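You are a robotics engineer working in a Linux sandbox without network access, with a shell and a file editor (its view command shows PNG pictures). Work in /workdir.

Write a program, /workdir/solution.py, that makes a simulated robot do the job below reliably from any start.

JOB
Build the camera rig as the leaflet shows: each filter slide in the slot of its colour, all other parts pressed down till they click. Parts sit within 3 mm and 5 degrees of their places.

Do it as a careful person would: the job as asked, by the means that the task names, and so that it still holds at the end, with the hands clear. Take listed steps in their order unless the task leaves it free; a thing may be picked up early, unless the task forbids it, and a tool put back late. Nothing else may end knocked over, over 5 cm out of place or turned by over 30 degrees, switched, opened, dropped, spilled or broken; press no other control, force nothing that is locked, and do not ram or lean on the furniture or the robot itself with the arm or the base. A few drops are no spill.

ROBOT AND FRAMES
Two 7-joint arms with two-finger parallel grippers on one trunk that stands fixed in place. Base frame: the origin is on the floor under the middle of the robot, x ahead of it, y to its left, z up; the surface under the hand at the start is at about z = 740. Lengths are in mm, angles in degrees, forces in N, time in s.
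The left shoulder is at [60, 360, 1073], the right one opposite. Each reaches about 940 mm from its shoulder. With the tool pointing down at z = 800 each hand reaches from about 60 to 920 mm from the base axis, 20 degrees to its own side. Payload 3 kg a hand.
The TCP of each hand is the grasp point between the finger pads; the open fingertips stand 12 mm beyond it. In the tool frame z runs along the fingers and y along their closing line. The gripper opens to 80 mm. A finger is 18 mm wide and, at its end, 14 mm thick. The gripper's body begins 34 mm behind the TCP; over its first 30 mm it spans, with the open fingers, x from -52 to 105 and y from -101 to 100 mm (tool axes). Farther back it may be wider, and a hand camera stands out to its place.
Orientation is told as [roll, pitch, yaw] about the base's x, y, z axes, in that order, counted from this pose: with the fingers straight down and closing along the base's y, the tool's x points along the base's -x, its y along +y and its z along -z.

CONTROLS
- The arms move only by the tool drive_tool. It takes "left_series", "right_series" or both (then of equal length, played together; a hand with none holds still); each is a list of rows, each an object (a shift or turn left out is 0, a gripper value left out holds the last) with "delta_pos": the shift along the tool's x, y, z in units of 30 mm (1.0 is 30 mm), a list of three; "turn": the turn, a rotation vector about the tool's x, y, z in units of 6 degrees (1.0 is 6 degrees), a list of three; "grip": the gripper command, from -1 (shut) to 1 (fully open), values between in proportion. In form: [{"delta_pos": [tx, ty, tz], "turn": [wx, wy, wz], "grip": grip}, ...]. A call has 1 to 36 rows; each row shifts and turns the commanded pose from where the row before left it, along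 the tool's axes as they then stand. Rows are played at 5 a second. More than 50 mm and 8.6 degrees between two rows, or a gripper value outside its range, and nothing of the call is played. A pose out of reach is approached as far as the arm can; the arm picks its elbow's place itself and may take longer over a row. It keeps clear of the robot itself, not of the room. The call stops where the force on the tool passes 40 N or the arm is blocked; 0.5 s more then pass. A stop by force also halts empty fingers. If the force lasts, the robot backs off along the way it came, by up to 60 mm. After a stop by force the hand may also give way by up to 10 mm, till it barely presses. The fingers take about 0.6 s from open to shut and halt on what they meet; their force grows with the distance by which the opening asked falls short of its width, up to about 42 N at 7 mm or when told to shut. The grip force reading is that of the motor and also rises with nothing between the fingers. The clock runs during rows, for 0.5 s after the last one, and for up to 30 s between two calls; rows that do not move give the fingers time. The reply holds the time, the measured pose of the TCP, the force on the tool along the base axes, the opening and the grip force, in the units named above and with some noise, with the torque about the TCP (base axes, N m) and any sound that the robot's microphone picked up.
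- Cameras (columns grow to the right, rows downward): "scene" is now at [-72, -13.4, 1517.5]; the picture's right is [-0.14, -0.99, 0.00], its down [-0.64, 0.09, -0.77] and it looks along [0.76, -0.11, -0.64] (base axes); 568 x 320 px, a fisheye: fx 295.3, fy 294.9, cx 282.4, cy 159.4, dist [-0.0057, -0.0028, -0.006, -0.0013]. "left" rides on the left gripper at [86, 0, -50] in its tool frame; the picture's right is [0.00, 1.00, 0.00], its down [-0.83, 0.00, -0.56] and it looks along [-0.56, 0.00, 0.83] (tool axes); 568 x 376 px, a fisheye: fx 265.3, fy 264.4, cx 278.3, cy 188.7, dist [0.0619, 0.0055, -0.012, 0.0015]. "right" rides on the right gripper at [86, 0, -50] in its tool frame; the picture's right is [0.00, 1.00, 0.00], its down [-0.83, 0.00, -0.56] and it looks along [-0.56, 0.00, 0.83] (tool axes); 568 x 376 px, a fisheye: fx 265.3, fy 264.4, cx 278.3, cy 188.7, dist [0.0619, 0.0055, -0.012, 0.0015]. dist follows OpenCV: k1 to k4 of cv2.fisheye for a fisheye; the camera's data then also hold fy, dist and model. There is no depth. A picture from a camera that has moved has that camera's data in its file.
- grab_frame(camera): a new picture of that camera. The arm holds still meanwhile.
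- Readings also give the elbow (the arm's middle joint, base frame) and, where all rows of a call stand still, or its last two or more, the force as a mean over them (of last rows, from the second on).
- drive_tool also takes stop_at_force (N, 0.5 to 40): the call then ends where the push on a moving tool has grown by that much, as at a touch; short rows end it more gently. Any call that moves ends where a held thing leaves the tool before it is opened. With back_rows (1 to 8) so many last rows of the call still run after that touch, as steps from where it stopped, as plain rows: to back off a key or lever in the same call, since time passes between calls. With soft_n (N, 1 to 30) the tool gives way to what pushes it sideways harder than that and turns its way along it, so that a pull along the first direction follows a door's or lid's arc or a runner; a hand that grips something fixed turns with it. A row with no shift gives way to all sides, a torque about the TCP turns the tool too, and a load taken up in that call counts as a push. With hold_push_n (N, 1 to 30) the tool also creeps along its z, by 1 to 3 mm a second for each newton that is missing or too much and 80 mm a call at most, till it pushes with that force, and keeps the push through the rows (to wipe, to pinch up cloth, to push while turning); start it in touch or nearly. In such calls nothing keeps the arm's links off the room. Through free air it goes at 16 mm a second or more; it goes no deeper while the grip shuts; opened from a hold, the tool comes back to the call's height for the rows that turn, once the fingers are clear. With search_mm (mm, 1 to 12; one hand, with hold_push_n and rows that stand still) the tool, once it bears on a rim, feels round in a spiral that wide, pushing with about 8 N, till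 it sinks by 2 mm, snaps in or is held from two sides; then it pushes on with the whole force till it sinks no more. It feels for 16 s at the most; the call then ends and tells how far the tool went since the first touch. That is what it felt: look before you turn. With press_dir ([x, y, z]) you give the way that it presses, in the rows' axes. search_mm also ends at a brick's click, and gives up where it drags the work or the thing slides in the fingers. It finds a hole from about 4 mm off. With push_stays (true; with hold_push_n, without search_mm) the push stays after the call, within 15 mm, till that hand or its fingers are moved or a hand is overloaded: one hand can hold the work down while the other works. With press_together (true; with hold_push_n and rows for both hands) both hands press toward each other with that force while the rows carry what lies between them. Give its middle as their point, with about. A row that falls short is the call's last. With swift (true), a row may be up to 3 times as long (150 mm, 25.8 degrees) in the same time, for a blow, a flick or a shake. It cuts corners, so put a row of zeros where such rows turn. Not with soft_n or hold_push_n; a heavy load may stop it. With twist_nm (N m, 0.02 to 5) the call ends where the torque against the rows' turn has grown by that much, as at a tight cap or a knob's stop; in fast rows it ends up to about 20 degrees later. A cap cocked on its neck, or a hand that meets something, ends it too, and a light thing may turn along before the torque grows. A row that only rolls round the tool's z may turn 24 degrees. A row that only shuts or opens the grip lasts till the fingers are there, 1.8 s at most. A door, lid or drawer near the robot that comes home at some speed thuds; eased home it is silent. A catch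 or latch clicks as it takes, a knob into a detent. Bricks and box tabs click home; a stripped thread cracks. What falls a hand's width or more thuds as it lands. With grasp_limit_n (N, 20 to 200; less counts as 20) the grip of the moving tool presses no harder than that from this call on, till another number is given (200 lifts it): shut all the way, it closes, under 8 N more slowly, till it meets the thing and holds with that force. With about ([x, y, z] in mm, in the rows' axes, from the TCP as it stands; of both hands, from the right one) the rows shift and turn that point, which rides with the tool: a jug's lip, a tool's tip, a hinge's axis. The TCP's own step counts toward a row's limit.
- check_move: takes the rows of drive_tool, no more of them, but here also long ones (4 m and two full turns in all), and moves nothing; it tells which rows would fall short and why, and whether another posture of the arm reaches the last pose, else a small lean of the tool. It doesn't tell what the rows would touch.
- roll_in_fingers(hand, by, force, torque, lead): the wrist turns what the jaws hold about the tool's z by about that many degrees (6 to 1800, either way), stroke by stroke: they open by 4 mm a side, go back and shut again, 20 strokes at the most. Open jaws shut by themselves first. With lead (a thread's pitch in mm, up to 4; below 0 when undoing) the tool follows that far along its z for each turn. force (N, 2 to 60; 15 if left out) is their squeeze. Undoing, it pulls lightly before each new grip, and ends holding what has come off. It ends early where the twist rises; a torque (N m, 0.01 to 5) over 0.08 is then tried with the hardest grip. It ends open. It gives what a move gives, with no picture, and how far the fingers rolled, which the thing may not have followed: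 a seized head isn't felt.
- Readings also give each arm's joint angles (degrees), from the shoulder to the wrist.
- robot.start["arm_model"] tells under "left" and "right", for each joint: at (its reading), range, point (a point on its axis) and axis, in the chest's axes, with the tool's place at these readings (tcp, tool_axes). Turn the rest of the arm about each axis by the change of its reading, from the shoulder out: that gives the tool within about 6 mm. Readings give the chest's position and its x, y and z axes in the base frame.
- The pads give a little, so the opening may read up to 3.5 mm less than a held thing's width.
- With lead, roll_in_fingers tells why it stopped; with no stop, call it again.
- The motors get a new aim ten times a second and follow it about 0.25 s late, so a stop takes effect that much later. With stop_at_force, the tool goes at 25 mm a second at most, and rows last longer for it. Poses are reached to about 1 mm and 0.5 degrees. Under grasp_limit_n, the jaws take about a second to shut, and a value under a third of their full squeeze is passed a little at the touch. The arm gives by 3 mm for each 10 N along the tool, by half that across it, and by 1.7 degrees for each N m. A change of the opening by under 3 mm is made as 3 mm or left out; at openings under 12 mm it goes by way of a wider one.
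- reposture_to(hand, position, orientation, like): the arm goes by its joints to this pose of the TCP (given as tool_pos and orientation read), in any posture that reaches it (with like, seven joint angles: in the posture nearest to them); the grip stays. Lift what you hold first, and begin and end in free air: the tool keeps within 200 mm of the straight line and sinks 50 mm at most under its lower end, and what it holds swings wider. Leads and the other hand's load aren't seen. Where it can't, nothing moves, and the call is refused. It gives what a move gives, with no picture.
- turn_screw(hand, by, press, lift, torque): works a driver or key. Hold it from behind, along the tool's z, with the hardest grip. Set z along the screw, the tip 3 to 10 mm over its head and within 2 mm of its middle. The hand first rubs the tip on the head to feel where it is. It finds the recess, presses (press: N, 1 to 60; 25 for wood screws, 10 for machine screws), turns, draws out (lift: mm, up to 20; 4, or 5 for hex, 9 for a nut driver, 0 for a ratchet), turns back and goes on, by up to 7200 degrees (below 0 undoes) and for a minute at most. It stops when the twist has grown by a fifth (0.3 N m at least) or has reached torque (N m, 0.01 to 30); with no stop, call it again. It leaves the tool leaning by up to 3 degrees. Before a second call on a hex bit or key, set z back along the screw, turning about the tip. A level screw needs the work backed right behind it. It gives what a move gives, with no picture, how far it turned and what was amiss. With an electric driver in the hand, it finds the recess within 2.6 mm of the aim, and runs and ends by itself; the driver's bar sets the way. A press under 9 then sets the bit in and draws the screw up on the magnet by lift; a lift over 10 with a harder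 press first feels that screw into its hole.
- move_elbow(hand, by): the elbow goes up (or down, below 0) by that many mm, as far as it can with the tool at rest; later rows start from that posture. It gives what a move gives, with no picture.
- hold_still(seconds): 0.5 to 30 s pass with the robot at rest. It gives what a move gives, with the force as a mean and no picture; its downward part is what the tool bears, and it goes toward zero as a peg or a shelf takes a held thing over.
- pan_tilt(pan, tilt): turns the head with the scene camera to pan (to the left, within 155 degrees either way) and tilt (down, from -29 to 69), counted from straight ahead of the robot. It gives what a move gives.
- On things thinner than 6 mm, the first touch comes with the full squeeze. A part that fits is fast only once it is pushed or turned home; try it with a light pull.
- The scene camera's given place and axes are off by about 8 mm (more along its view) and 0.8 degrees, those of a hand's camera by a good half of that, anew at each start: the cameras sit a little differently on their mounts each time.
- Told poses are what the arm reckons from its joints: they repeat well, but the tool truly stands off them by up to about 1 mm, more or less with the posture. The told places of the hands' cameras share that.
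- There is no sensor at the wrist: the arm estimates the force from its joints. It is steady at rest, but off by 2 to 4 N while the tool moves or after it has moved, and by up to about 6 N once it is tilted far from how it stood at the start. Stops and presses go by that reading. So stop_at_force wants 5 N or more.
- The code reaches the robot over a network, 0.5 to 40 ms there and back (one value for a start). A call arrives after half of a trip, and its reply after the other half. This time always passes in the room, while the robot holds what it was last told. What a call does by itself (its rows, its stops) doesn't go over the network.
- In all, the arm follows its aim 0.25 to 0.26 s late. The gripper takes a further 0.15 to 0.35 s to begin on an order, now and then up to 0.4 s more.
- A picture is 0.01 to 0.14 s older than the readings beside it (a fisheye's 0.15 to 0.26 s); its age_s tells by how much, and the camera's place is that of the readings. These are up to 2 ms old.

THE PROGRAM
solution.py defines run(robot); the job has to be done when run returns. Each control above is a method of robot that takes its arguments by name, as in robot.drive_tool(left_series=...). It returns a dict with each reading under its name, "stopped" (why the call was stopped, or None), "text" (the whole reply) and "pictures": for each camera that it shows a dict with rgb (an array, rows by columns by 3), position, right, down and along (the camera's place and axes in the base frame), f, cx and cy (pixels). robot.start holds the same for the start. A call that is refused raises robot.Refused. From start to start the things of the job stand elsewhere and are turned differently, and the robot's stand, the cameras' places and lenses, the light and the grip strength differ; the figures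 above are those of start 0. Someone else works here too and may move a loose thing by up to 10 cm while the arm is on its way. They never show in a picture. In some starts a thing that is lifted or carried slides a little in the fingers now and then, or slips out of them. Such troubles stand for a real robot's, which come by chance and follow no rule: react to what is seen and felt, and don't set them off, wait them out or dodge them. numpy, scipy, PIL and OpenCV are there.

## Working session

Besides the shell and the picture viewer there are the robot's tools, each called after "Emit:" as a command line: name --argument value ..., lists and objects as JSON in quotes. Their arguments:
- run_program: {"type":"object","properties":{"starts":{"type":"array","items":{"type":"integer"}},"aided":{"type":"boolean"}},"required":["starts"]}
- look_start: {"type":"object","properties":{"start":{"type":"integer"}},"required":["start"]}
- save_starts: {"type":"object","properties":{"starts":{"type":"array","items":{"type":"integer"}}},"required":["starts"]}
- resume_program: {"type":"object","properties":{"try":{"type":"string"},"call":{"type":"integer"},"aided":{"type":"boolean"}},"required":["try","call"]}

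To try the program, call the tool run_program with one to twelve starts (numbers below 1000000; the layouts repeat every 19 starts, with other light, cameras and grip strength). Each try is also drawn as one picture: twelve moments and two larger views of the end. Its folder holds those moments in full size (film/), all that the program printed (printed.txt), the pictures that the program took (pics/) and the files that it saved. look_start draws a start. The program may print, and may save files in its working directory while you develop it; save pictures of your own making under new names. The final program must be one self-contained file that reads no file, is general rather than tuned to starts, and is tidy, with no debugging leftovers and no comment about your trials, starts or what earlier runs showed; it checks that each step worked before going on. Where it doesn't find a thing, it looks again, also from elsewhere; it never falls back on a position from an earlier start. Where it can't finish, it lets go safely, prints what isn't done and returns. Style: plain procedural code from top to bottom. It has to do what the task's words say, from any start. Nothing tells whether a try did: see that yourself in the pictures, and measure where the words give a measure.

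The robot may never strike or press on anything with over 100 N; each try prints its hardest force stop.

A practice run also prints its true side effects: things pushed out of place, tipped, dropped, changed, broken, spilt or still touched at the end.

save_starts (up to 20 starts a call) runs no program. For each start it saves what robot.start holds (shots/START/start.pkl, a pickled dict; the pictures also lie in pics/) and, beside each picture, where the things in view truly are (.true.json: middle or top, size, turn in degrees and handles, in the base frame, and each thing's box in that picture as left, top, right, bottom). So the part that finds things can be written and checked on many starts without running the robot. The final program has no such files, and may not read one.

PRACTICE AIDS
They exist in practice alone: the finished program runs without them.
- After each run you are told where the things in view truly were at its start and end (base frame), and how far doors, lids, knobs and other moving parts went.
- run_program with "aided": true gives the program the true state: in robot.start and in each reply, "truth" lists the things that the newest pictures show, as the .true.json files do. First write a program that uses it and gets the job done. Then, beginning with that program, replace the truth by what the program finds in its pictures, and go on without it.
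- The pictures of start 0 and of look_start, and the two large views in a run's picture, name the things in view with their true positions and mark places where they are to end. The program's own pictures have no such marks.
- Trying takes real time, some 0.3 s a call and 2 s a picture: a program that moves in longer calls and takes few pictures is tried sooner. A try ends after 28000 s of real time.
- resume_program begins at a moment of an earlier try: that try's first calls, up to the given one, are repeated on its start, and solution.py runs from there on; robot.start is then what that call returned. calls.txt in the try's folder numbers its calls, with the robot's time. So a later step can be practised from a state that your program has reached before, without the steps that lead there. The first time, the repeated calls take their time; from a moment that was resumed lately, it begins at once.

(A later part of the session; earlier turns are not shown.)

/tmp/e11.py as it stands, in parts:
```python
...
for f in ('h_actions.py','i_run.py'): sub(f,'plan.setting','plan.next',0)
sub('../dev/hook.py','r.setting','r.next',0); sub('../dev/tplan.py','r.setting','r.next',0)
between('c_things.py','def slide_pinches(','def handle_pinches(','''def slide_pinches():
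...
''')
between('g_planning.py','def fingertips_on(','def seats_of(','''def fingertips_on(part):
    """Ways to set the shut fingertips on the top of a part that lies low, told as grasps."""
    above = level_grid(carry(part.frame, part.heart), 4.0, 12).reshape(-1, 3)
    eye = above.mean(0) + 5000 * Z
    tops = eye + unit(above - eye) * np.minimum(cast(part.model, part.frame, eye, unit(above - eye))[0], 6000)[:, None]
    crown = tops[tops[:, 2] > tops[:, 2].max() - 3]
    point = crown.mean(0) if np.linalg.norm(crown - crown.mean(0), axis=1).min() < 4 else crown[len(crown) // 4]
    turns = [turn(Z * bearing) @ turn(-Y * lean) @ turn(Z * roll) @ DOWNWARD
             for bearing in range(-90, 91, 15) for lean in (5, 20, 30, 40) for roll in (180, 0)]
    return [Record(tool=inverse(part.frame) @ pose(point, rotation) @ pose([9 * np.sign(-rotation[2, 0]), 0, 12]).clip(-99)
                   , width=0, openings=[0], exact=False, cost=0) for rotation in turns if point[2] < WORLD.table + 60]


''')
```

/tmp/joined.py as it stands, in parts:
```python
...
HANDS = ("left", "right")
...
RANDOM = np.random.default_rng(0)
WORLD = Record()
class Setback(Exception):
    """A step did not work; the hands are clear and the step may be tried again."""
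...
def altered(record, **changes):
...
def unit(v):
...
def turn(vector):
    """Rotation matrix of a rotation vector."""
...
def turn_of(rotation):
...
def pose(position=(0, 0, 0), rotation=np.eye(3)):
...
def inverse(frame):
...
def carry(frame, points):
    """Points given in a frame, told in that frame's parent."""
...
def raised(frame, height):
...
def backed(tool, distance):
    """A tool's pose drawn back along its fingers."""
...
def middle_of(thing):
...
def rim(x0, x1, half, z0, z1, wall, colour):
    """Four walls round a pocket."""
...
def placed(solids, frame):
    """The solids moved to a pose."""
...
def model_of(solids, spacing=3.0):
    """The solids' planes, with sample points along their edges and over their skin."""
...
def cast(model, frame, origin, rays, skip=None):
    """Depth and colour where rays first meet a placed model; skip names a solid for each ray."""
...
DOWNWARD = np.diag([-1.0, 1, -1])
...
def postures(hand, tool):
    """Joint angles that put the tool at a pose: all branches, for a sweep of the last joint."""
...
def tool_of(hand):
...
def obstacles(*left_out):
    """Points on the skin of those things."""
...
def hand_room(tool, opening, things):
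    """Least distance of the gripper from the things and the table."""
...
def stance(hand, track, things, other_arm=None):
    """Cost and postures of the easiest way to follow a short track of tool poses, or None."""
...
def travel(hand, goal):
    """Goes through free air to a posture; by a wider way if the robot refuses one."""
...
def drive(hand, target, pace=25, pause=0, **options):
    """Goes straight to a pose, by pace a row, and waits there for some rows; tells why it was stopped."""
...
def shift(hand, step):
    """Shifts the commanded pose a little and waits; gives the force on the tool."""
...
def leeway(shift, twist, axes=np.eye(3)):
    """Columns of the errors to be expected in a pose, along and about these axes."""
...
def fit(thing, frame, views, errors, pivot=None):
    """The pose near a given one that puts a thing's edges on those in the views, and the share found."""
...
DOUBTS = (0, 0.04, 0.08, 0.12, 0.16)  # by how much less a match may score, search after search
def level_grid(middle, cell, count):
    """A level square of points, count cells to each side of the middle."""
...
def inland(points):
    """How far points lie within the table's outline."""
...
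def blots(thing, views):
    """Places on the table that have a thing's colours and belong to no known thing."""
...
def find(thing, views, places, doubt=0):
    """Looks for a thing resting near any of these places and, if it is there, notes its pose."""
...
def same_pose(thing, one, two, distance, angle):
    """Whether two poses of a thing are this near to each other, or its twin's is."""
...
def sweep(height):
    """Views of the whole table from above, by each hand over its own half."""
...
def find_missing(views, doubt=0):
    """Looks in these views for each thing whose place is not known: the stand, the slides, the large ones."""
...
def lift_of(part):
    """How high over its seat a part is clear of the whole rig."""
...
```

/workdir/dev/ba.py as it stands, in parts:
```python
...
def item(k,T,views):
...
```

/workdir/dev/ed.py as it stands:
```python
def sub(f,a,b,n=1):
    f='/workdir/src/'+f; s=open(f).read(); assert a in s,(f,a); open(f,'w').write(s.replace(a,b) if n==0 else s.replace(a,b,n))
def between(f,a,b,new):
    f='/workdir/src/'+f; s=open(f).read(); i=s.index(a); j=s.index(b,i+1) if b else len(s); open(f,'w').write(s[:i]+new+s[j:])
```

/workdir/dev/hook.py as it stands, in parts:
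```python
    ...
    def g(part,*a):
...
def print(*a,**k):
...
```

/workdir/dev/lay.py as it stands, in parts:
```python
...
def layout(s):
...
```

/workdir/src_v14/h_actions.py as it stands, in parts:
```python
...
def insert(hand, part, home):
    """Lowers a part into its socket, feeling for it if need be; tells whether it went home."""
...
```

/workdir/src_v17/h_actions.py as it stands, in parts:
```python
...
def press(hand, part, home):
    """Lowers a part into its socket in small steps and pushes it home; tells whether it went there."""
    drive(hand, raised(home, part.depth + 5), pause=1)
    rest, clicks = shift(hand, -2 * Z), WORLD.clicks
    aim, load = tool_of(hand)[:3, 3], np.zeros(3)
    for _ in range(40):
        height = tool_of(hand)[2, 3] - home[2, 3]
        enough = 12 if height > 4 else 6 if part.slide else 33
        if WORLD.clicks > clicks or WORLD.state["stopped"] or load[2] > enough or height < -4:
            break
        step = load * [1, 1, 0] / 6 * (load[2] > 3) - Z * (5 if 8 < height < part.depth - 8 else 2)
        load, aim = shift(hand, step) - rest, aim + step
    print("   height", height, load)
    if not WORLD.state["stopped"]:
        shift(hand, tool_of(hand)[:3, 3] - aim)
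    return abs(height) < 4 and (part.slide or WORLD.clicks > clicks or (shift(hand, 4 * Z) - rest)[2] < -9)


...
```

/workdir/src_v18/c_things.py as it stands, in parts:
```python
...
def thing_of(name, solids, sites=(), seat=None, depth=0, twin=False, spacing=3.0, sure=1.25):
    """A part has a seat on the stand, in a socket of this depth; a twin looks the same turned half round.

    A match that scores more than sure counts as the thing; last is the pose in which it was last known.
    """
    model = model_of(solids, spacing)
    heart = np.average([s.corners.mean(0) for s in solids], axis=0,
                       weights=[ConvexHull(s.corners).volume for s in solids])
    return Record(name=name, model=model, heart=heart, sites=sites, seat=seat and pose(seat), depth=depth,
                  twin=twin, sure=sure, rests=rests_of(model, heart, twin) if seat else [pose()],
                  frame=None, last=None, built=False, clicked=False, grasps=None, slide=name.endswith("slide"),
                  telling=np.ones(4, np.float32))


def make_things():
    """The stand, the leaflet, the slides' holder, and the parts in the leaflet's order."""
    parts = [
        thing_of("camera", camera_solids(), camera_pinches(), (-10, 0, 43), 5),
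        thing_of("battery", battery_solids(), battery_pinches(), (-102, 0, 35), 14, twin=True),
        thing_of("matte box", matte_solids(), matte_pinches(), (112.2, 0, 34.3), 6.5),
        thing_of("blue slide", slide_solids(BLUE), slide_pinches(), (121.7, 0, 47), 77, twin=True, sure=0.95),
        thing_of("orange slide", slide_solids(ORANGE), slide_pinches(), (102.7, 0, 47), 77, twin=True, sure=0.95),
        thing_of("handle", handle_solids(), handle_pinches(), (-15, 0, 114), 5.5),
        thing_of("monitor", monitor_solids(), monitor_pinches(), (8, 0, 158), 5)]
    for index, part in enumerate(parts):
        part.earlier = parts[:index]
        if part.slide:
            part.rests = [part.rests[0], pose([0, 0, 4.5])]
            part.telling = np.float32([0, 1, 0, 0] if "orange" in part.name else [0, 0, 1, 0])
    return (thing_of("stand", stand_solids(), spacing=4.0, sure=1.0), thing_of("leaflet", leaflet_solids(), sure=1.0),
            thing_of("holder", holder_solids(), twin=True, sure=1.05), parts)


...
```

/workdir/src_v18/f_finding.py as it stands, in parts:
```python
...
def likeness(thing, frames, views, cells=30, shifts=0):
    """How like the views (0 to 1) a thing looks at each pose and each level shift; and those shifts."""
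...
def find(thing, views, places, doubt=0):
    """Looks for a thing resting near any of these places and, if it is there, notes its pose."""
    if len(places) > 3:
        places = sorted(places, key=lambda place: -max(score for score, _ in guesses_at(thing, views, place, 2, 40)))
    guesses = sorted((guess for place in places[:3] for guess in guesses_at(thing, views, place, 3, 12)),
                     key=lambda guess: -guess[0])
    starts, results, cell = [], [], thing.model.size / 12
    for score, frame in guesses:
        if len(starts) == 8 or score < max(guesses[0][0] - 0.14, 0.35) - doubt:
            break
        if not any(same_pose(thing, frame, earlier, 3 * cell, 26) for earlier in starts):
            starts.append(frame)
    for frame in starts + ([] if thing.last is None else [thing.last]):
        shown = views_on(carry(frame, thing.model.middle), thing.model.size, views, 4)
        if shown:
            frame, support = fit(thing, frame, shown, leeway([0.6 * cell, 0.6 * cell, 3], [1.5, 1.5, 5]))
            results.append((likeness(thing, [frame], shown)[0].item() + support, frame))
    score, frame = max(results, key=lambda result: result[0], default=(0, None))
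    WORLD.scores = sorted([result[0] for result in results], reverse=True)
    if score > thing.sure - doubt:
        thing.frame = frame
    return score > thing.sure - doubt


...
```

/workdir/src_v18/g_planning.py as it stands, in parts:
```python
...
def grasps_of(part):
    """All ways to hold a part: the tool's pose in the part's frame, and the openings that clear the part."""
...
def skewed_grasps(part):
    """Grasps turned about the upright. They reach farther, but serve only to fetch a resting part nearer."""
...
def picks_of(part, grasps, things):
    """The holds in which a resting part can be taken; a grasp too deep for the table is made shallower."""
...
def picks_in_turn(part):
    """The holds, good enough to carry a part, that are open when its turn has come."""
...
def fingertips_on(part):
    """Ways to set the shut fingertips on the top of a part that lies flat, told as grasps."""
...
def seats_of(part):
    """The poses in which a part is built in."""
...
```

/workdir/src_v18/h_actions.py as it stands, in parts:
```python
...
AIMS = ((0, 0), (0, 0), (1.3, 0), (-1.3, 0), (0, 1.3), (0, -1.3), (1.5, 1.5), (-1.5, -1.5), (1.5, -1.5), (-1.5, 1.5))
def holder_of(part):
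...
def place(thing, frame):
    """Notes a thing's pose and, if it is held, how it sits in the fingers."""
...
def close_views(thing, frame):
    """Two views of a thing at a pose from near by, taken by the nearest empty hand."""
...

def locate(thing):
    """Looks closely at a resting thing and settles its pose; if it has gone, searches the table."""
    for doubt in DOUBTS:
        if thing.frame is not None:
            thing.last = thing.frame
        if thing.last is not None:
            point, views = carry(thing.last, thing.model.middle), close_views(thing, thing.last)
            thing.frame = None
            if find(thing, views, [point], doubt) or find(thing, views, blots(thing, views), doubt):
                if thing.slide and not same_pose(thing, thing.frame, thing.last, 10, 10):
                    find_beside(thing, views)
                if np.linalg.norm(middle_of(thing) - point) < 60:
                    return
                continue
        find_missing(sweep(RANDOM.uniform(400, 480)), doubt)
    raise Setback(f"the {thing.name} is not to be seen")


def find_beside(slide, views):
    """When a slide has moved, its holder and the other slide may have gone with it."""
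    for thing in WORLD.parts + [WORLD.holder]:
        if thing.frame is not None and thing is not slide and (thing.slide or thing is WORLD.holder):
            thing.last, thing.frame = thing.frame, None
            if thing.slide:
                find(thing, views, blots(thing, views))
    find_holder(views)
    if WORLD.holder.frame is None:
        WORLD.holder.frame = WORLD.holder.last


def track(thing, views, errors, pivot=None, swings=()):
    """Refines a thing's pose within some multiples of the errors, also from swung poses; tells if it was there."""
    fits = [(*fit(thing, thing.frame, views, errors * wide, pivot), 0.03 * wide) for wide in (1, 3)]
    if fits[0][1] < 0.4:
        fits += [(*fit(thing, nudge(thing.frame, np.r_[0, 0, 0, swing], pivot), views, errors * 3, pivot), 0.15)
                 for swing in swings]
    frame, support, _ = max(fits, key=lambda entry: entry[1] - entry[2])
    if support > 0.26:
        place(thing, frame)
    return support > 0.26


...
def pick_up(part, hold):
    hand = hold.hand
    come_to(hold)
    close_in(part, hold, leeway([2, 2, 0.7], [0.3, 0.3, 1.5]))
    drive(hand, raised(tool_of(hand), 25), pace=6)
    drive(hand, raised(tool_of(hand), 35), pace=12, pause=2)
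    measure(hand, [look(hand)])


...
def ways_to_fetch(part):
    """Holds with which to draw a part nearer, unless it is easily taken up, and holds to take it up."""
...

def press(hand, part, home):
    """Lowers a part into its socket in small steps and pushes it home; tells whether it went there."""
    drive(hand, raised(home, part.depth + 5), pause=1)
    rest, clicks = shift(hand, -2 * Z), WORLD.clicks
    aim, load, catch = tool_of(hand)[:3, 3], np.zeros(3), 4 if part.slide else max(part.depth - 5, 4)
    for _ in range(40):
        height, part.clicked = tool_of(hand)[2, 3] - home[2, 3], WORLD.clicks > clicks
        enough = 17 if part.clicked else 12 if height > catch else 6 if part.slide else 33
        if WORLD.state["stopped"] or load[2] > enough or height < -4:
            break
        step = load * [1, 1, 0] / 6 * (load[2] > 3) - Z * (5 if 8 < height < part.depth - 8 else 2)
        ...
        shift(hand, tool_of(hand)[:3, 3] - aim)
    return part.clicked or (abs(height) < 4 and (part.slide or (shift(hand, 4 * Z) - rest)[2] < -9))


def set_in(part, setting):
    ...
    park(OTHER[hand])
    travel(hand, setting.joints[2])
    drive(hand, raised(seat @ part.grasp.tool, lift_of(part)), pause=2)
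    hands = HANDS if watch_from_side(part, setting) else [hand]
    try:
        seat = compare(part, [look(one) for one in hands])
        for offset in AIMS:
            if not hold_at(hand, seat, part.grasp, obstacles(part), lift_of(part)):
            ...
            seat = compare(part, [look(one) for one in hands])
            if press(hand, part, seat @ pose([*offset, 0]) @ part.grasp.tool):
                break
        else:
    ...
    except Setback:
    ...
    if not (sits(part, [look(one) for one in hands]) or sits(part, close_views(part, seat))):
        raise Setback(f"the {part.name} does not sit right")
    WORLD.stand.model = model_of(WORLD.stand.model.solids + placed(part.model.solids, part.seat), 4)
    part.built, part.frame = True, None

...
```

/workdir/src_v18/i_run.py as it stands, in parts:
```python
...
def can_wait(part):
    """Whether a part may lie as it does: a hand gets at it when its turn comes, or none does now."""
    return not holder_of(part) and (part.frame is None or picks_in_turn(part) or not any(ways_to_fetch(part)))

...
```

```bash
cd /workdir && python3 - <<'E'
s=open('/tmp/e11.py').read()
s=s[:s.index("between('g_planning.py','def fingertips_on(")]
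s+='''
between('g_planning.py','def fingertips_on(','def seats_of(',\'\'\'def fingertips_on(part):
    """Ways to set the shut fingertips well inside the top of a part that lies low, told as grasps."""
    heart = carry(part.frame, part.heart)
    eye = heart + 5000 * Z
    rays = unit(level_grid(heart, 3.0, 15).reshape(-1, 3) - eye)
    tops = eye + rays * np.minimum(cast(part.model, part.frame, eye, rays)[0], 6000)[:, None]
    inside = cv2.distanceTransform(np.uint8(tops[:, 2] > tops[:, 2].max() - 3).reshape(31, 31), cv2.DIST_L2, 3)
    point = tops[(np.minimum(inside.ravel(), 4) - np.linalg.norm(tops - heart, axis=1) / 30).argmax()]
    rotations = [turn(Z * bearing) @ turn(-Y * lean) @ turn(Z * roll) @ DOWNWARD
                 for bearing in range(-90, 91, 15) for lean in (8, 20, 30, 40) for roll in (0, 180)]
    tools = [pose(point, rotation) @ pose([9 * np.sign(rotation[2, 0]), 0, -12]) for rotation in rotations]
    return [Record(tool=inverse(part.frame) @ tool, width=0, openings=[0], exact=False, cost=1)
            for tool in tools if point[2] < WORLD.table + 60]


def outlying(point):
    """How far a point lies from the part of the table where the arms work easily."""
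    return np.linalg.norm(point[:2] - np.clip(point[:2], (420, -360), (600, 360)))


def effort(part, frame):
    """What it would cost to take a part up from a pose, counting how far out that lies."""
    picks = picks_of(altered(part, frame=frame), grasps_of(part), obstacles(part))
    return min([pick.cost for pick in picks] + [10]) + outlying(carry(frame, part.model.middle)) / 40


def hauls_of(part):
    """Holds, each with a pull, that draw a resting part over the table to a better place; the best first."""
    things, skin, pulls = obstacles(part), carry(part.frame, part.model.skin), []
    for bearing, length in itertools.product(range(0, 360, 15), (40, 70, 100, 140)):
        steps = np.linspace(0.15, 1, 6)[:, None] * length * (turn(Z * bearing) @ X)
        room = things.query(skin + steps[:, None])[0].min(1)
        if room.min() > min(6, things.query(skin)[0].min()) and inland(skin + steps[-1]).min() > 40:
            pulls.append((100 / room[-1] + outlying(middle_of(part) + steps[-1]) / 40 + RANDOM.uniform(0, 0.7), steps))
    holds = picks_of(part, grasps_of(part) + skewed_grasps(part) + fingertips_on(part), things)[:14]
    found, now = [], effort(part, part.frame)
    for cost, steps in sorted(pulls, key=lambda pull: pull[0]):
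        for hold in sorted(holds, key=lambda hold: hold.cost + RANDOM.uniform(0, 1)):
            tools = pose(steps) @ part.frame @ hold.grasp.tool
            if (all(hand_room(raised(tool, 6), hold.opening, things) > 5 for tool in tools)
                    and stance(hold.hand, tools[[0, 2, 5]], things)):
                gain = now - effort(part, pose(steps[-1]) @ part.frame)
                found.append(altered(hold, pull=steps[-1], gain=gain, cost=hold.cost + cost - gain))
                break
        if len(found) == 8:
            break
    return sorted((haul for haul in found if haul.gain > 0.3 or not picks_in_turn(part)), key=lambda haul: haul.cost)


\'\'\')
'''
open('/tmp/e11.py','w').write(s)
E
python3 /tmp/e11.py && diff -rq src src_v18; cat dev/lay.py dev/load.py; sed -i 's/r.setting/r.next/g' /tmp/t6.py; export OMP_NUM_THREADS=1 OPENBLAS_NUM_THREADS=1; time python3 /tmp/t6.py
```

```text
Files src/c_things.py and src_v18/c_things.py differ
Files src/g_planning.py and src_v18/g_planning.py differ
Files src/h_actions.py and src_v18/h_actions.py differ
Files src/i_run.py and src_v18/i_run.py differ
exec(open('/workdir/dev/load.py').read()); exec(open('/workdir/dev/common.py').read())
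def layout(s):
    T={}
    for c in ['scene','left','right']:
        for t in json.load(open(f'shots/{s}/pics/000_{c}.true.json'))['things']: T[t['name']]=t
    for f in glob.glob(f'runs/00[89]_start{s}/log.pkl'): T.update({t['name']:t for l in pickle.load(open(f,'rb')) for t in l[3]})
    prepare(Record(start=pickle.load(open(f'shots/{s}/start.pkl','rb'))))
    WORLD.outline=np.array([[-1,0,300],[1,0,-1000],[0,1,-520],[0,-1,-700.]])
    for t in WORLD.things: t.frame=true_frame(t,T) if NAMES[t.name] in T else None
    WORLD.leaflet.model=model_of(easel_solids(),8)
    return T
import sys,pickle,time,glob,json,os; sys.path.insert(0,'/workdir/dev')
_src=''.join(open(f).read() for f in sorted(glob.glob('/workdir/src/*.py')))
open('/tmp/joined.py','w').write(_src)
exec(compile(_src,'/tmp/joined.py','exec'))
np.set_printoptions(precision=2,suppress=True,linewidth=200)
58 []
(520, 200) 0 4
   left [10.  0. 88.] [-1.  0.  0.] o49 c5.2
   left [10.  0. 88.] [-1.  0.  0.] o49 c5.7
   right [10.  0. 88.] [-1.  0.  0.] o49 c6.2
   right [10.  0. 88.] [-1.  0.  0.] o49 c6.4
cost 20.4 left [10.  0. 88.] [-1.  0.  0.] o49 c5.2 -> right [  0. -36.  12.] [0.  0.9 0.5] o28 c9.7 room 24
(520, 200) 90 4
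   left [10.  0. 88.] [-1.  0.  0.] o49 c5.3
   left [10.  0. 88.] [-1.  0.  0.] o49 c5.8
   right [10.  0. 88.] [-1.  0.  0.] o49 c6.0
   right [10.  0. 88.] [-1.  0.  0.] o49 c7.6
cost 20.5 left [10.  0. 88.] [-1.  0.  0.] o49 c5.3 -> right [  0. -36.  12.] [0.  0.9 0.5] o28 c9.7 room 24
(633, -620) 31 2
   right [10.  0. 88.] [-1.  0.  0.] o49 c5.5
   right [10.  0. 88.] [-1.  0.  0.] o49 c5.9
cost 20.1 right [10.  0. 88.] [-1.  0.  0.] o49 c5.5 -> left [  0. -36.  12.] [0.  0.9 0.5] o28 c9.1 room 24
(400, 160) -150 4
   left [10.  0. 88.] [-1.  0.  0.] o49 c5.6
   right [10.  0. 88.] [-1.  0.  0.] o49 c5.9
   left [10.  0. 88.] [-1.  0.  0.] o49 c5.9
   right [10.  0. 88.] [-1.  0.  0.] o49 c6.2
cost 20.5 right [10.  0. 88.] [-1.  0.  0.] o49 c5.9 -> left [  0. -36.  12.] [0.  0.9 0.5] o28 c9.1 room 24
real	0m7.917s
user	0m7.575s
sys	0m0.233s
```

```bash
cd /workdir && cat > /tmp/e12.py <<'E'
import sys; sys.path.insert(0,'/workdir/dev')
from ed import *
sub('c_things.py','''            part.telling = np.float32([0, 1, 0, 0] if "orange" in part.name else [0, 0, 1, 0])
''','''            part.telling = np.float32([0, 1, 0, 0] if "orange" in part.name else [0, 0, 1, 0])
        if part.name == "battery":
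            part.telling = np.float32([1, 1, 1, 3])  # only its green band tells its top from its foot
''')
sub('f_finding.py','''            results.append((likeness(thing, [frame], shown)[0].item() + support, frame))
    score, frame = max(results, key=lambda result: result[0], default=(0, None))
    WORLD.scores = sorted([result[0] for result in results], reverse=True)
    if score > thing.sure - doubt:
        thing.frame = frame
    return score > thing.sure - doubt
''','''            results.append((likeness(thing, [frame], shown)[0].item(), support, frame))
    WORLD.scores = sorted([result[0] + result[1] for result in results], reverse=True)
    results = [(3 * like + support, frame) for like, support, frame in results if like + support > thing.sure - doubt]
    if results:
        thing.frame = max(results, key=lambda result: result[0])[1]
    return bool(results)
''')
sub('h_actions.py','0.03 * wide','0.012 * wide'); sub('h_actions.py','pivot), 0.15)','pivot), 0.1)')
E
cat dev/tflip2.py; ls /tmp/fl*.pkl; grep -h "track" runs/018*/log.txt | head -5; ls runs | tail -15
```

```text
exec(open('/workdir/dev/replay.py').read())
res={}
for fn in sys.argv[1:]:
  for run,s,name,V,mounts in pickle.load(open(fn,'rb')):
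    layout(s%19); p=[q for q in WORLD.parts if q.name==name][0]
    for q in p.earlier: q.frame=None
    for v in V: v.plain=v.plain.astype(np.float32); v.valid=v.valid.astype(np.float32); retone(v)
    if len(V)<1: continue
    row=[]
    for ax in (0*X,X,Y,Z):
        f=p.frame@pose(p.model.middle,turn(ax*180))@pose(-p.model.middle)
        cell=p.model.size/12
        f,sup=fit(p,f,V,leeway([0.6 * cell, 0.6 * cell, 3], [1.5, 1.5, 5]))
        row.append((likeness(p,[f],V)[0].item(),sup))
    res.setdefault(name,[]).append((run,row))
for name in res:
    for run,row in res[name]: print(name[:7],run,'%.2f %.2f |'%row[0],'  '.join('%+.2f %+.2f'%(a-row[0][0],b-row[0][1]) for a,b in row[1:]))
/tmp/fl1.pkl
/tmp/fl2.pkl
   #73 track l camera 0.64/0.65 W216 d [-0.4  0.2  0.5] [ 0.   0.1 -0. ] err [0.2 0.9 2. ] tilt 90
   #75 track l camera 0.57/0.57 W206 d [ 0.   0.1 -0.3] [-0.   0.1  0.1] err [0.2 1.  1.7] tilt 90
   #91 track l camera 0.63/0.64 W218 d [-0.3  0.2  0.1] [-0.   0.1  0.1] err [0.4 1.2 1.7] tilt 90
   #93 track l camera 0.57/0.57 W205 d [0.  0.  0.3] [0.  0.1 0.1] err [0.5 1.2 2.1] tilt 90
   #98 track l camera 0.47/0.48 W125 d [0.2 0.7 0. ] [ 0.1 -0.  -0.3] err [0.2 1.1 2.4] tilt 90
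017_start31
017_start32
017_start33
018_start20
018_start26
018_start30
018_start34
018_start35
018_start36
018_start37
018_start38
018_start40
018_start44
018_start47
018_start51
```

```bash
cd /workdir && export OMP_NUM_THREADS=1 OPENBLAS_NUM_THREADS=1; python3 /tmp/e12.py; (python3 dev/tflip2.py /tmp/fl1.pkl | grep battery > /tmp/o1.txt & python3 dev/tflip2.py /tmp/fl2.pkl | grep battery > /tmp/o2.txt; wait); cat /tmp/o1.txt /tmp/o2.txt; grep -h -B3 "^off" runs/018*/log.txt | grep track | grep -v stand | awk '{print $4,$5,$6,$7}' | sort | head -100
```

```text
battery 017_start21 0.86 0.48 | -0.01 -0.05  -0.01 -0.05  -0.00 +0.00
battery 017_start22 0.94 0.77 | -0.11 -0.05  -0.11 -0.05  -0.00 -0.00
battery 017_start23 0.94 0.75 | -0.09 -0.07  -0.09 -0.07  +0.00 -0.00
battery 017_start24 0.93 0.58 | -0.10 -0.07  -0.10 -0.07  +0.00 +0.00
battery 017_start25 0.90 0.56 | -0.18 -0.04  -0.18 -0.04  +0.00 +0.00
battery 017_start27 0.87 0.57 | -0.04 -0.06  -0.04 -0.06  -0.00 -0.00
battery 017_start28 0.91 0.57 | -0.06 +0.00  -0.06 +0.00  +0.00 -0.00
battery 017_start29 0.88 0.59 | -0.05 -0.02  -0.05 -0.02  -0.00 +0.00
battery 017_start31 0.90 0.59 | -0.09 -0.08  -0.09 -0.08  -0.00 -0.00
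battery 017_start32 0.94 0.81 | -0.11 -0.09  -0.11 -0.09  -0.00 -0.00
battery 017_start33 0.92 0.78 | -0.07 -0.11  -0.07 -0.11  +0.00 -0.00
battery 018_start20 0.95 0.79 | -0.10 -0.10  -0.10 -0.10  +0.00 +0.00
battery 018_start26 0.89 0.61 | -0.05 -0.00  -0.05 -0.00  +0.00 +0.00
battery 018_start30 0.88 0.56 | -0.07 -0.02  -0.07 -0.02  +0.00 +0.00
battery 018_start34 0.95 0.76 | -0.10 -0.10  -0.10 -0.10  +0.00 +0.00
battery 018_start35 0.93 0.69 | -0.07 +0.04  -0.07 +0.04  +0.00 -0.00
battery 018_start36 0.89 0.55 | -0.08 -0.01  -0.08 -0.01  -0.00 -0.00
battery 018_start37 0.87 0.58 | -0.02 -0.06  -0.02 -0.06  -0.00 +0.00
battery 018_start38 0.95 0.75 | -0.10 +0.01  -0.10 +0.01  +0.00 -0.00
battery 018_start40 0.87 0.56 | -0.03 -0.04  -0.03 -0.04  -0.00 -0.00
battery 018_start44 0.91 0.57 | -0.17 -0.03  -0.17 -0.03  +0.00 -0.00
battery 018_start47 0.92 0.57 | -0.06 +0.01  -0.06 +0.01  +0.00 +0.00
battery 018_start51 0.94 0.74 | -0.12 -0.10  -0.12 -0.10  +0.00 -0.00
battery 0.55/0.58 W43+54 d
battery 0.59/0.60 W43+83 d
battery 0.61/0.61 W42+71 d
battery 0.66/0.67 W53+67 d
battery 0.67/0.67 W58+46 d
battery 0.67/0.67 W58+49 d
battery 0.67/0.68 W55+65 d
battery 0.69/0.69 W54+42 d
battery 0.72/0.73 W53+83 d
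battery 0.76/0.76 W54+53 d
battery 0.78/0.78 W54+67 d
battery 0.85/0.85 W54+63 d
blue slide 0.60/0.63 W29+46
blue slide 0.62/0.70 W29+58
blue slide 0.63/0.63 W29+58
blue slide 0.63/0.63 W32+78
blue slide 0.63/0.63 W40+59
blue slide 0.64/0.66 W29+65
blue slide 0.64/0.68 W33+46
blue slide 0.65/0.67 W31+63
blue slide 0.66/0.69 W24+78
blue slide 0.70/0.71 W26+74
blue slide 0.71/0.73 W37+47
blue slide 0.71/0.77 W37+47
camera 0.35/0.35 W218+152 d
camera 0.38/0.39 W183+188 d
camera 0.39/0.39 W242+148 d
camera 0.40/0.40 W141+184 d
camera 0.42/0.42 W223+146 d
camera 0.43/0.43 W180+148 d
camera 0.44/0.44 W186+152 d
camera 0.46/0.47 W189+177 d
camera 0.49/0.49 W198+193 d
camera 0.49/0.50 W176 d
camera 0.50/0.50 W177+191 d
camera 0.51/0.51 W225+144 d
handle 0.42/0.42 W150+163 d
handle 0.44/0.44 W155+126 d
handle 0.45/0.45 W160+133 d
handle 0.46/0.47 W169+128 d
handle 0.48/0.47 W148+131 d
handle 0.49/0.49 W134+152 d
handle 0.49/0.49 W149+134 d
handle 0.49/0.49 W153+131 d
handle 0.51/0.49 W135 d
handle 0.52/0.52 W153+128 d
matte box 0.39/0.39 W213+345
matte box 0.41/0.40 W359+269
matte box 0.43/0.43 W345+320
matte box 0.44/0.44 W344+248
matte box 0.45/0.45 W300+294
matte box 0.45/0.45 W357+294
matte box 0.48/0.48 W363+303
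matte box 0.49/0.49 W309+309
matte box 0.50/0.50 W308+365
matte box 0.51/0.51 W294+305
matte box 0.55/0.55 W251+238
matte box 0.60/0.60 W310+309
monitor 0.51/0.53 W66+54 d
monitor 0.54/0.54 W74+94 d
monitor 0.58/0.58 W74+96 d
monitor 0.62/0.62 W81+86 d
monitor 0.62/0.62 W95+77 d
monitor 0.63/0.66 W74+147 d
monitor 0.64/0.64 W74+141 d
monitor 0.72/0.72 W69+89 d
monitor 0.75/0.75 W64+136 d
monitor 0.80/0.81 W57+89 d
orange slide 0.56/0.62 W30+51
orange slide 0.61/0.62 W32+46
orange slide 0.64/0.68 W34+48
orange slide 0.66/0.66 W40+51
orange slide 0.69/0.72 W35+52
orange slide 0.69/0.74 W29+46
orange slide 0.70/0.73 W32+46
orange slide 0.72/0.75 W20+61
orange slide 0.73/0.74 W20+47
orange slide 0.73/0.75 W20+51
orange slide 0.75/0.79 W21+52
```

```bash
cd /workdir && cat > /tmp/e13.py <<'E'
import sys; sys.path.insert(0,'/workdir/dev')
from ed import *
between('h_actions.py','def locate(','def find_beside(','''def locate(thing):
    """Looks closely at a resting thing and settles its pose; if it has gone, searches the table and the rig."""
    for doubt in DOUBTS:
        if thing.frame is not None:
            thing.last = thing.frame
        if thing.last is not None:
            point, views = carry(thing.last, thing.model.middle), close_views(thing, thing.last)
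            thing.frame = None
            if find(thing, views, [point], doubt) or find(thing, views, blots(thing, views), doubt):
                if thing.slide and not same_pose(thing, thing.frame, thing.last, 10, 10):
                    find_beside(thing, views)
                if np.linalg.norm(middle_of(thing) - point) < 60:
                    return
                continue
        find_missing(sweep(RANDOM.uniform(400, 480)), doubt)
        if thing.frame is None and thing.offered and find_on_rig(thing):
            return
    raise Setback(f"the {thing.name} is not to be seen")


def find_on_rig(part):
    """Looks for a loose part in or on its socket and, if it is there, notes its pose."""
    seat = seats_of(part)[0]
    views = close_views(part, seat)
    fits = [fit(part, raised(seat, height), views, leeway([3, 3, 5], [4, 4, 4]))
            for height in np.linspace(0, part.depth, 4) if views]
    frame, support = max(fits, key=lambda result: result[1], default=(None, 0))
    if support > 0.33:
        part.frame = frame
    return support > 0.33


''')
sub('c_things.py','''frame=None, last=None, built=False, clicked=False, grasps=None, slide=name.endswith("slide"),
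                  telling=np.ones(4, np.float32))''','''frame=None, last=None, offered=False, clicked=False, built=False, grasps=None,
                  slide=name.endswith("slide"), telling=np.ones(4, np.float32))''')
sub('c_things.py','''    A match that scores more than sure counts as the thing; last is the pose in which it was last known.
''','''    A match that scores more than sure counts as the thing; last is the pose in which it was last known;
    an offered part has been held over its seat.
''')
sub('h_actions.py','''    drive(hand, raised(tool_of(hand), 25), pace=6)
    drive(hand, raised(tool_of(hand), 35), pace=12, pause=2)
''','''    on_rig = part.frame[2, 3] > WORLD.table + 30 and same_pose(part, part.frame, seats_of(part)[0], 90, 25)
    drive(hand, raised(tool_of(hand), 25), pace=6)
    drive(hand, raised(tool_of(hand), max(35, on_rig * (lift_of(part) - 25))), pace=12, pause=2)
''')
sub('h_actions.py','''def press(hand, part, home):
    """Lowers a part into its socket in small steps and pushes it home; tells whether it went there."""
''','''def press(hand, part, home, slack):
    """Lowers a part into its socket in small steps and pushes it home; tells whether it went there.

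    It pushes hard only when it is deep enough, give or take the slack, to be past the rim.
    """
''')
sub('h_actions.py','''    aim, load, catch = tool_of(hand)[:3, 3], np.zeros(3), 4 if part.slide else max(part.depth - 5, 4)
''','''    aim, load = tool_of(hand)[:3, 3], np.zeros(3)
    catch = slack + (4 if part.slide else max(part.depth - 5, 4))
''')
sub('h_actions.py','''    return part.clicked or (abs(height) < 4 and (part.slide or (shift(hand, 4 * Z) - rest)[2] < -9))
''','''    if part.slide:
        return height < 10
    return part.clicked or (abs(height) < 4 and (shift(hand, 4 * Z) - rest)[2] < -9)
''')
sub('h_actions.py','for offset in AIMS:','for attempt, offset in enumerate(AIMS):')
sub('h_actions.py','@ part.grasp.tool):\n                break','@ part.grasp.tool, min(0.7 * attempt, 2.5)):\n                break')
sub('h_actions.py','''    travel(hand, setting.joints[2])
    drive(hand, raised(seat @''','''    part.offered = True
    travel(hand, setting.joints[2])
    drive(hand, raised(seat @''')
sub('h_actions.py','''        raise Setback(f"the {part.name} does not sit right")
''','''        if not part.clicked:
            raise Setback(f"the {part.name} does not sit right")
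        print(f"The {part.name} has clicked, but cannot be made out at its place.")
''')
sub('i_run.py','''    return not holder_of(part) and (part.frame is None or picks_in_turn(part) or not any(ways_to_fetch(part)))''','''    return not holder_of(part) and (part.frame is None or picks_in_turn(part) or not any(ways_to_fetch(part)))''')
E
python3 /tmp/e13.py; cat > /tmp/t7.py <<'E'
exec(open('/workdir/dev/lay.py').read())
layout(0)
p=WORLD.parts[5]
for q in p.earlier:
    WORLD.stand.model = model_of(WORLD.stand.model.solids + placed(q.model.solids, q.seat), 4); q.built=True; q.frame=None
print(middle_of(WORLD.stand),turn_of(WORLD.stand.frame[:3,:3]),WORLD.leaflet.frame[:3,3],turn_of(WORLD.leaflet.frame[:3,:3]))
d=lambda h:'%s %s %s o%d c%.1f'%(h.hand,(p.frame@h.grasp.tool)[:3,3].round(),(p.frame@h.grasp.tool)[:3,2].round(1),h.opening,h.cost)
for r in p.rests: print(r[:3,2].round(2),r[2,:3].round(2),carry(r,p.model.corners)[:,2].max())
for rest in p.rests:
  for yaw in (21,111,201,291):
    p.frame=pose([790,-28,740],turn(Z*yaw))@rest
    if obstacles(p).query(carry(p.frame,p.model.skin))[0].min()<2: print('touch');continue
    print('---',rest[2,:3].round(1),yaw)
    for k in range(5):
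        t=time.time()
        P=picks_in_turn(p)
        if P: print('   pick',d(P[0])); break
        H,P=ways_to_fetch(p); 
        if not H: print('   no haul',len(P),time.time()-t); break
        print('   haul',d(H[0]),H[0].pull.round(),round(H[0].gain,1),'%.1fs'%(time.time()-t)); p.frame=pose(H[0].pull)@p.frame
E
export OMP_NUM_THREADS=1 OPENBLAS_NUM_THREADS=1; time python3 /tmp/t7.py
```

```text
[554.   2. 812.] [0. 0. 3.] [962. -39. 740.] [  0.   0. -88.]
[0. 0. 1.] [0. 0. 1.] 49.0
[0.88 0.   0.47] [-0.88  0.    0.47] 91.01028989318733
[-0.1 -0.  -1. ] [ 0.1  0.  -1. ] 51.118381090581984
[-0.09  1.   -0.  ] [ 0.09 -1.   -0.  ] 36.73095733869301
[-0.09 -1.   -0.  ] [ 0.09  1.   -0.  ] 36.73095733869301
--- [0. 0. 1.] 21
   pick right [778. -33. 777.] [ 0.  0. -1.] o44 c3.5
--- [0. 0. 1.] 111
   pick right [795. -40. 777.] [-0.1  0.2 -1. ] o44 c5.8
--- [0. 0. 1.] 201
   pick right [802. -23. 777.] [ 0.2  0.1 -1. ] o44 c4.4
--- [0. 0. 1.] 291
   pick right [798. -50. 778.] [-0.1  0.2 -1. ] o56 c6.0
--- [-0.9  0.   0.5] 21
   pick right [790. -28. 803.] [ 0.2  0.1 -1. ] o44 c3.1
--- [-0.9  0.   0.5] 111
   pick right [791. -37. 820.] [-0.2  0.4 -0.9] o39 c5.8
--- [-0.9  0.   0.5] 201
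   pick right [797. -25. 817.] [ 0.3  0.1 -1. ] o44 c3.4
--- [-0.9  0.   0.5] 291
   pick left [785. -20. 820.] [ 0.2 -0.4 -0.9] o39 c4.2
--- [ 0.1  0.  -1. ] 21
   haul right [786. -38. 802.] [ 0.1 -0.1 -1. ] o0 c2.1 [ -36. -135.    0.] 8.1 4.1s
   pick right [ 723. -175.  758.] [ 0.4  0.1 -0.9] o56 c2.8
--- [ 0.1  0.  -1. ] 111
   haul right [802. -42. 802.] [ 0.1 -0.1 -1. ] o0 c1.1 [ -70. -121.    0.] 8.7 4.0s
   pick right [ 732. -180.  758.] [-0.1  0.4 -0.9] o56 c3.1
--- [ 0.1  0.  -1. ] 201
   pick right [793. -27. 785.] [-0.1  0.5 -0.9] o78 c5.4
--- [ 0.1  0.  -1. ] 291
   pick right [789. -25. 785.] [-0.   0.1 -1. ] o78 c6.7
--- [ 0.1 -1.  -0. ] 21
   haul right [804. -45. 758.] [ 0.1  0.1 -1. ] o73 c6.6 [ -70. -121.    0.] 8.9 4.5s
   pick right [ 738. -140.  766.] [ 0.5  0.3 -0.8] o71 c2.8
--- [ 0.1 -1.  -0. ] 111
   no haul 0 2.3298261165618896
--- [ 0.1 -1.  -0. ] 201
   haul right [776. -50. 790.] [ 0.   0.6 -0.8] o0 c-2.2 [-99. -99.   0.] 10.9 5.0s
   pick right [ 673. -136.  766.] [ 0.4  0.2 -0.9] o71 c1.6
--- [ 0.1 -1.  -0. ] 291
   haul right [816. -44. 789.] [ 0.3 -0.1 -0.9] o0 c0.1 [ -70. -121.    0.] 10.3 4.8s
   pick right [ 729. -168.  766.] [-0.1  0.2 -1. ] o71 c1.4
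--- [ 0.1  1.  -0. ] 21
   haul right [818. -35. 789.] [ 0.3 -0.  -0.9] o0 c2.5 [ -36. -135.    0.] 9.4 4.2s
   pick right [ 773. -158.  766.] [ 0.1  0.  -1. ] o71 c1.5
--- [ 0.1  1.  -0. ] 111
   haul right [804.  -4. 788.] [ 0.1 -0.  -1. ] o0 c5.9 [ -36. -135.    0.] 6.8 4.6s
   pick right [ 748. -144.  766.] [-0.   0.1 -1. ] o71 c1.7
--- [ 0.1  1.  -0. ] 201
   haul right [770. -34. 766.] [-0.1 -0.  -1. ] o77 c8.0 [  -0. -140.    0.] 7.1 4.6s
   pick right [ 770. -174.  766.] [ 0.2  0.  -1. ] o71 c1.4
--- [ 0.1  1.  -0. ] 291
   haul right [790. -53. 788.] [ 0.1 -0.  -1. ] o0 c-0.4 [ -70. -121.    0.] 10.3 4.4s
   pick right [ 726. -169.  766.] [-0.   0.2 -1. ] o71 c1.4
real	0m50.106s
user	0m49.801s
sys	0m0.228s
```

```bash
cd /workdir && cat > /tmp/t8.py <<'E'
exec(open('/workdir/dev/lay.py').read())
layout(0)
p=WORLD.parts[5]
for q in p.earlier:
    WORLD.stand.model = model_of(WORLD.stand.model.solids + placed(q.model.solids, q.seat), 4); q.built=True; q.frame=None
p.frame=pose([790,-28,740],turn(Z*111))@p.rests[3]
things=obstacles(p)
G=fingertips_on(p)
print((p.frame@G[0].tool)[:3,3])
R=sorted([(round(hand_room(p.frame@g.tool,0,things),1),i) for i,g in enumerate(G)],reverse=True)[:20]
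for r,i in R:
    t=p.frame@G[i].tool
    print(r,t[:3,2].round(2),t[:3,0].round(2),[stance(h,[backed(t,90),t,raised(t,60)],things) is not None for h in HANDS],[len(postures(h,t)) for h in HANDS])
H=picks_of(p, grasps_of(p) + skewed_grasps(p) + fingertips_on(p), things); print(len(H))
E
export OMP_NUM_THREADS=1 OPENBLAS_NUM_THREADS=1; time python3 /tmp/t8.py; grep -n "handle" runs/018_start38/log.txt | tail -30 | cut -c1-200
```

```text
[768.38 -20.77 787.89]
2.0 [ 0.14  0.   -0.99] [ 0.99 -0.    0.14] [True, True] [17, 20]
0.6 [ 0.13  0.04 -0.99] [0.96 0.26 0.14] [True, True] [17, 21]
0.5 [ 0.13 -0.04 -0.99] [ 0.96 -0.26  0.14] [True, True] [18, 20]
-1.5 [ 0.12 -0.07 -0.99] [ 0.86 -0.5   0.14] [True, True] [17, 19]
-8.8 [ 0.1   0.1  -0.99] [0.7  0.7  0.14] [True, True] [15, 9]
-8.8 [ 0.1   0.1  -0.99] [-0.7  -0.7  -0.14] [True, True] [15, 20]
-9.1 [ 0.12  0.07 -0.99] [0.86 0.5  0.14] [True, True] [15, 16]
-9.1 [ 0.12  0.07 -0.99] [-0.86 -0.5  -0.14] [True, True] [15, 20]
-10.2 [ 0.1  -0.1  -0.99] [ 0.7  -0.7   0.14] [True, True] [8, 19]
-14.6 [ 0.34  0.   -0.94] [-0.94 -0.   -0.34] [True, True] [26, 29]
-14.8 [ 0.33  0.09 -0.94] [-0.91 -0.24 -0.34] [True, True] [26, 28]
-15.1 [ 0.3   0.17 -0.94] [0.81 0.47 0.34] [True, True] [22, 17]
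-15.1 [ 0.3   0.17 -0.94] [-0.81 -0.47 -0.34] [True, True] [22, 26]
-15.2 [ 0.3  -0.17 -0.94] [ 0.81 -0.47  0.34] [True, True] [17, 27]
-15.2 [ 0.3  -0.17 -0.94] [-0.81  0.47 -0.34] [True, True] [25, 27]
-15.6 [ 0.13 -0.04 -0.99] [-0.96  0.26 -0.14] [True, True] [18, 20]
-15.6 [ 0.12 -0.07 -0.99] [-0.86  0.5  -0.14] [True, True] [17, 19]
-15.7 [ 0.07  0.12 -0.99] [0.5  0.86 0.14] [True, True] [10, 3]
-15.7 [ 0.07  0.12 -0.99] [-0.5  -0.86 -0.14] [True, True] [10, 18]
-15.7 [ 0.33 -0.09 -0.94] [-0.91  0.24 -0.34] [True, True] [27, 27]
0
707:   #1027 find handle True 1.38/1.37/1.01 1 places [790.3 -28.  756.4] err [ 0.3 -0.   0.4] tilt 90
708:   route handle 0 NONE
709:   #1027 t1421 >> fetch handle
710:no hand gets at the handle; trying again
711:   #1027 t1421 >> locate handle
712:   #1035 find handle True 1.44/1.44/1.02 1 places [790.3 -27.9 756.6] err [0.3 0.1 0.6] tilt 90
713:   route handle 0 NONE
714:   #1035 t1433 >> fetch handle
715:no hand gets at the handle; trying again
716:   #1035 t1433 >> locate handle
717:   #1043 find handle True 1.35/1.35/1.00 1 places [790.2 -27.8 757. ] err [0.2 0.2 1. ] tilt 90
718:   route handle 0 NONE
719:   #1043 t1445 >> fetch handle
720:no hand gets at the handle; trying again
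721:   #1043 t1445 >> locate handle
722:   #1051 find handle True 1.46/1.46/1.01 1 places [790.5 -27.9 756.5] err [0.5 0.1 0.5] tilt 90
723:   route handle 0 NONE
724:   #1051 t1457 >> fetch handle
725:no hand gets at the handle; trying again
726:   #1051 t1457 >> locate handle
727:   #1059 find handle True 1.38/1.38/1.00 1 places [790.  -27.7 757.3] err [-0.   0.3  1.3] tilt 90
728:   route handle 0 NONE
729:   #1059 t1469 >> fetch handle
730:no hand gets at the handle; trying again
731:   #1059 t1469 >> locate handle
732:   #1067 find handle True 1.42/1.42/1.02 1 places [790.4 -27.8 756.9] err [0.4 0.2 0.9] tilt 90
733:   route handle 0 NONE
734:   #1067 t1481 >> fetch handle
735:no hand gets at the handle; trying again
736:Not built in: handle, monitor
real	0m5.130s
user	0m4.788s
sys	0m0.240s
```

```bash
cd /workdir && python3 - <<'E'
import sys; sys.path.insert(0,'/workdir/dev')
from ed import *
sub('g_planning.py','for bearing in range(-90, 91, 15) for lean in (8, 20, 30, 40) for roll in (0, 180)]','for bearing in range(0, 360, 15) for lean in (2, 12, 25, 38) for roll in (0, 180)]')
E
export OMP_NUM_THREADS=1 OPENBLAS_NUM_THREADS=1; time python3 /tmp/t7.py | tail -28
```

```text
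--- [ 0.1  0.  -1. ] 201
   pick right [793. -27. 785.] [-0.1  0.5 -0.9] o78 c5.4
--- [ 0.1  0.  -1. ] 291
   pick right [789. -25. 785.] [-0.   0.1 -1. ] o78 c6.7
--- [ 0.1 -1.  -0. ] 21
   haul right [811.  -6. 788.] [ 0.2 -0.  -1. ] o0 c2.4 [ -36. -135.    0.] 9.4 5.3s
   pick right [ 772. -154.  766.] [ 0.1  0.  -1. ] o71 c1.5
--- [ 0.1 -1.  -0. ] 111
   haul right [776. -18. 787.] [ 0. -0. -1.] o0 c3.2 [  -0. -140.    0.] 8.2 5.7s
   pick right [ 781. -150.  766.] [-0.   0.1 -1. ] o71 c1.8
--- [ 0.1 -1.  -0. ] 201
   haul right [775. -47. 789.] [-0.1  0.4 -0.9] o0 c-2.4 [-99. -99.   0.] 10.9 5.7s
   pick right [ 673. -136.  766.] [ 0.4  0.2 -0.9] o71 c1.6
--- [ 0.1 -1.  -0. ] 291
   haul right [818. -44. 788.] [ 0.2 -0.1 -1. ] o0 c0.5 [ -70. -121.    0.] 10.3 4.8s
   pick right [ 729. -168.  766.] [-0.1  0.2 -1. ] o71 c1.4
--- [ 0.1  1.  -0. ] 21
   haul right [820. -34. 788.] [ 0.2  0.1 -1. ] o0 c2.1 [ -36. -135.    0.] 9.4 5.0s
   pick right [ 773. -158.  766.] [ 0.1  0.  -1. ] o71 c1.5
--- [ 0.1  1.  -0. ] 111
   haul right [804.  -4. 788.] [ 0.2 -0.  -1. ] o0 c4.3 [ -36. -135.    0.] 6.8 5.6s
   pick right [ 748. -144.  766.] [-0.   0.1 -1. ] o71 c1.7
--- [ 0.1  1.  -0. ] 201
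   haul right [774. -25. 787.] [ 0. -0. -1.] o0 c4.7 [  -0. -140.    0.] 7.1 5.4s
   pick right [ 770. -174.  766.] [ 0.2  0.  -1. ] o71 c1.4
--- [ 0.1  1.  -0. ] 291
   haul right [790. -56. 787.] [ 0. -0. -1.] o0 c-0.0 [ -70. -121.    0.] 10.3 5.5s
   pick right [ 726. -169.  766.] [-0.   0.2 -1. ] o71 c1.4
real	1m1.856s
user	1m0.230s
sys	0m0.303s
```

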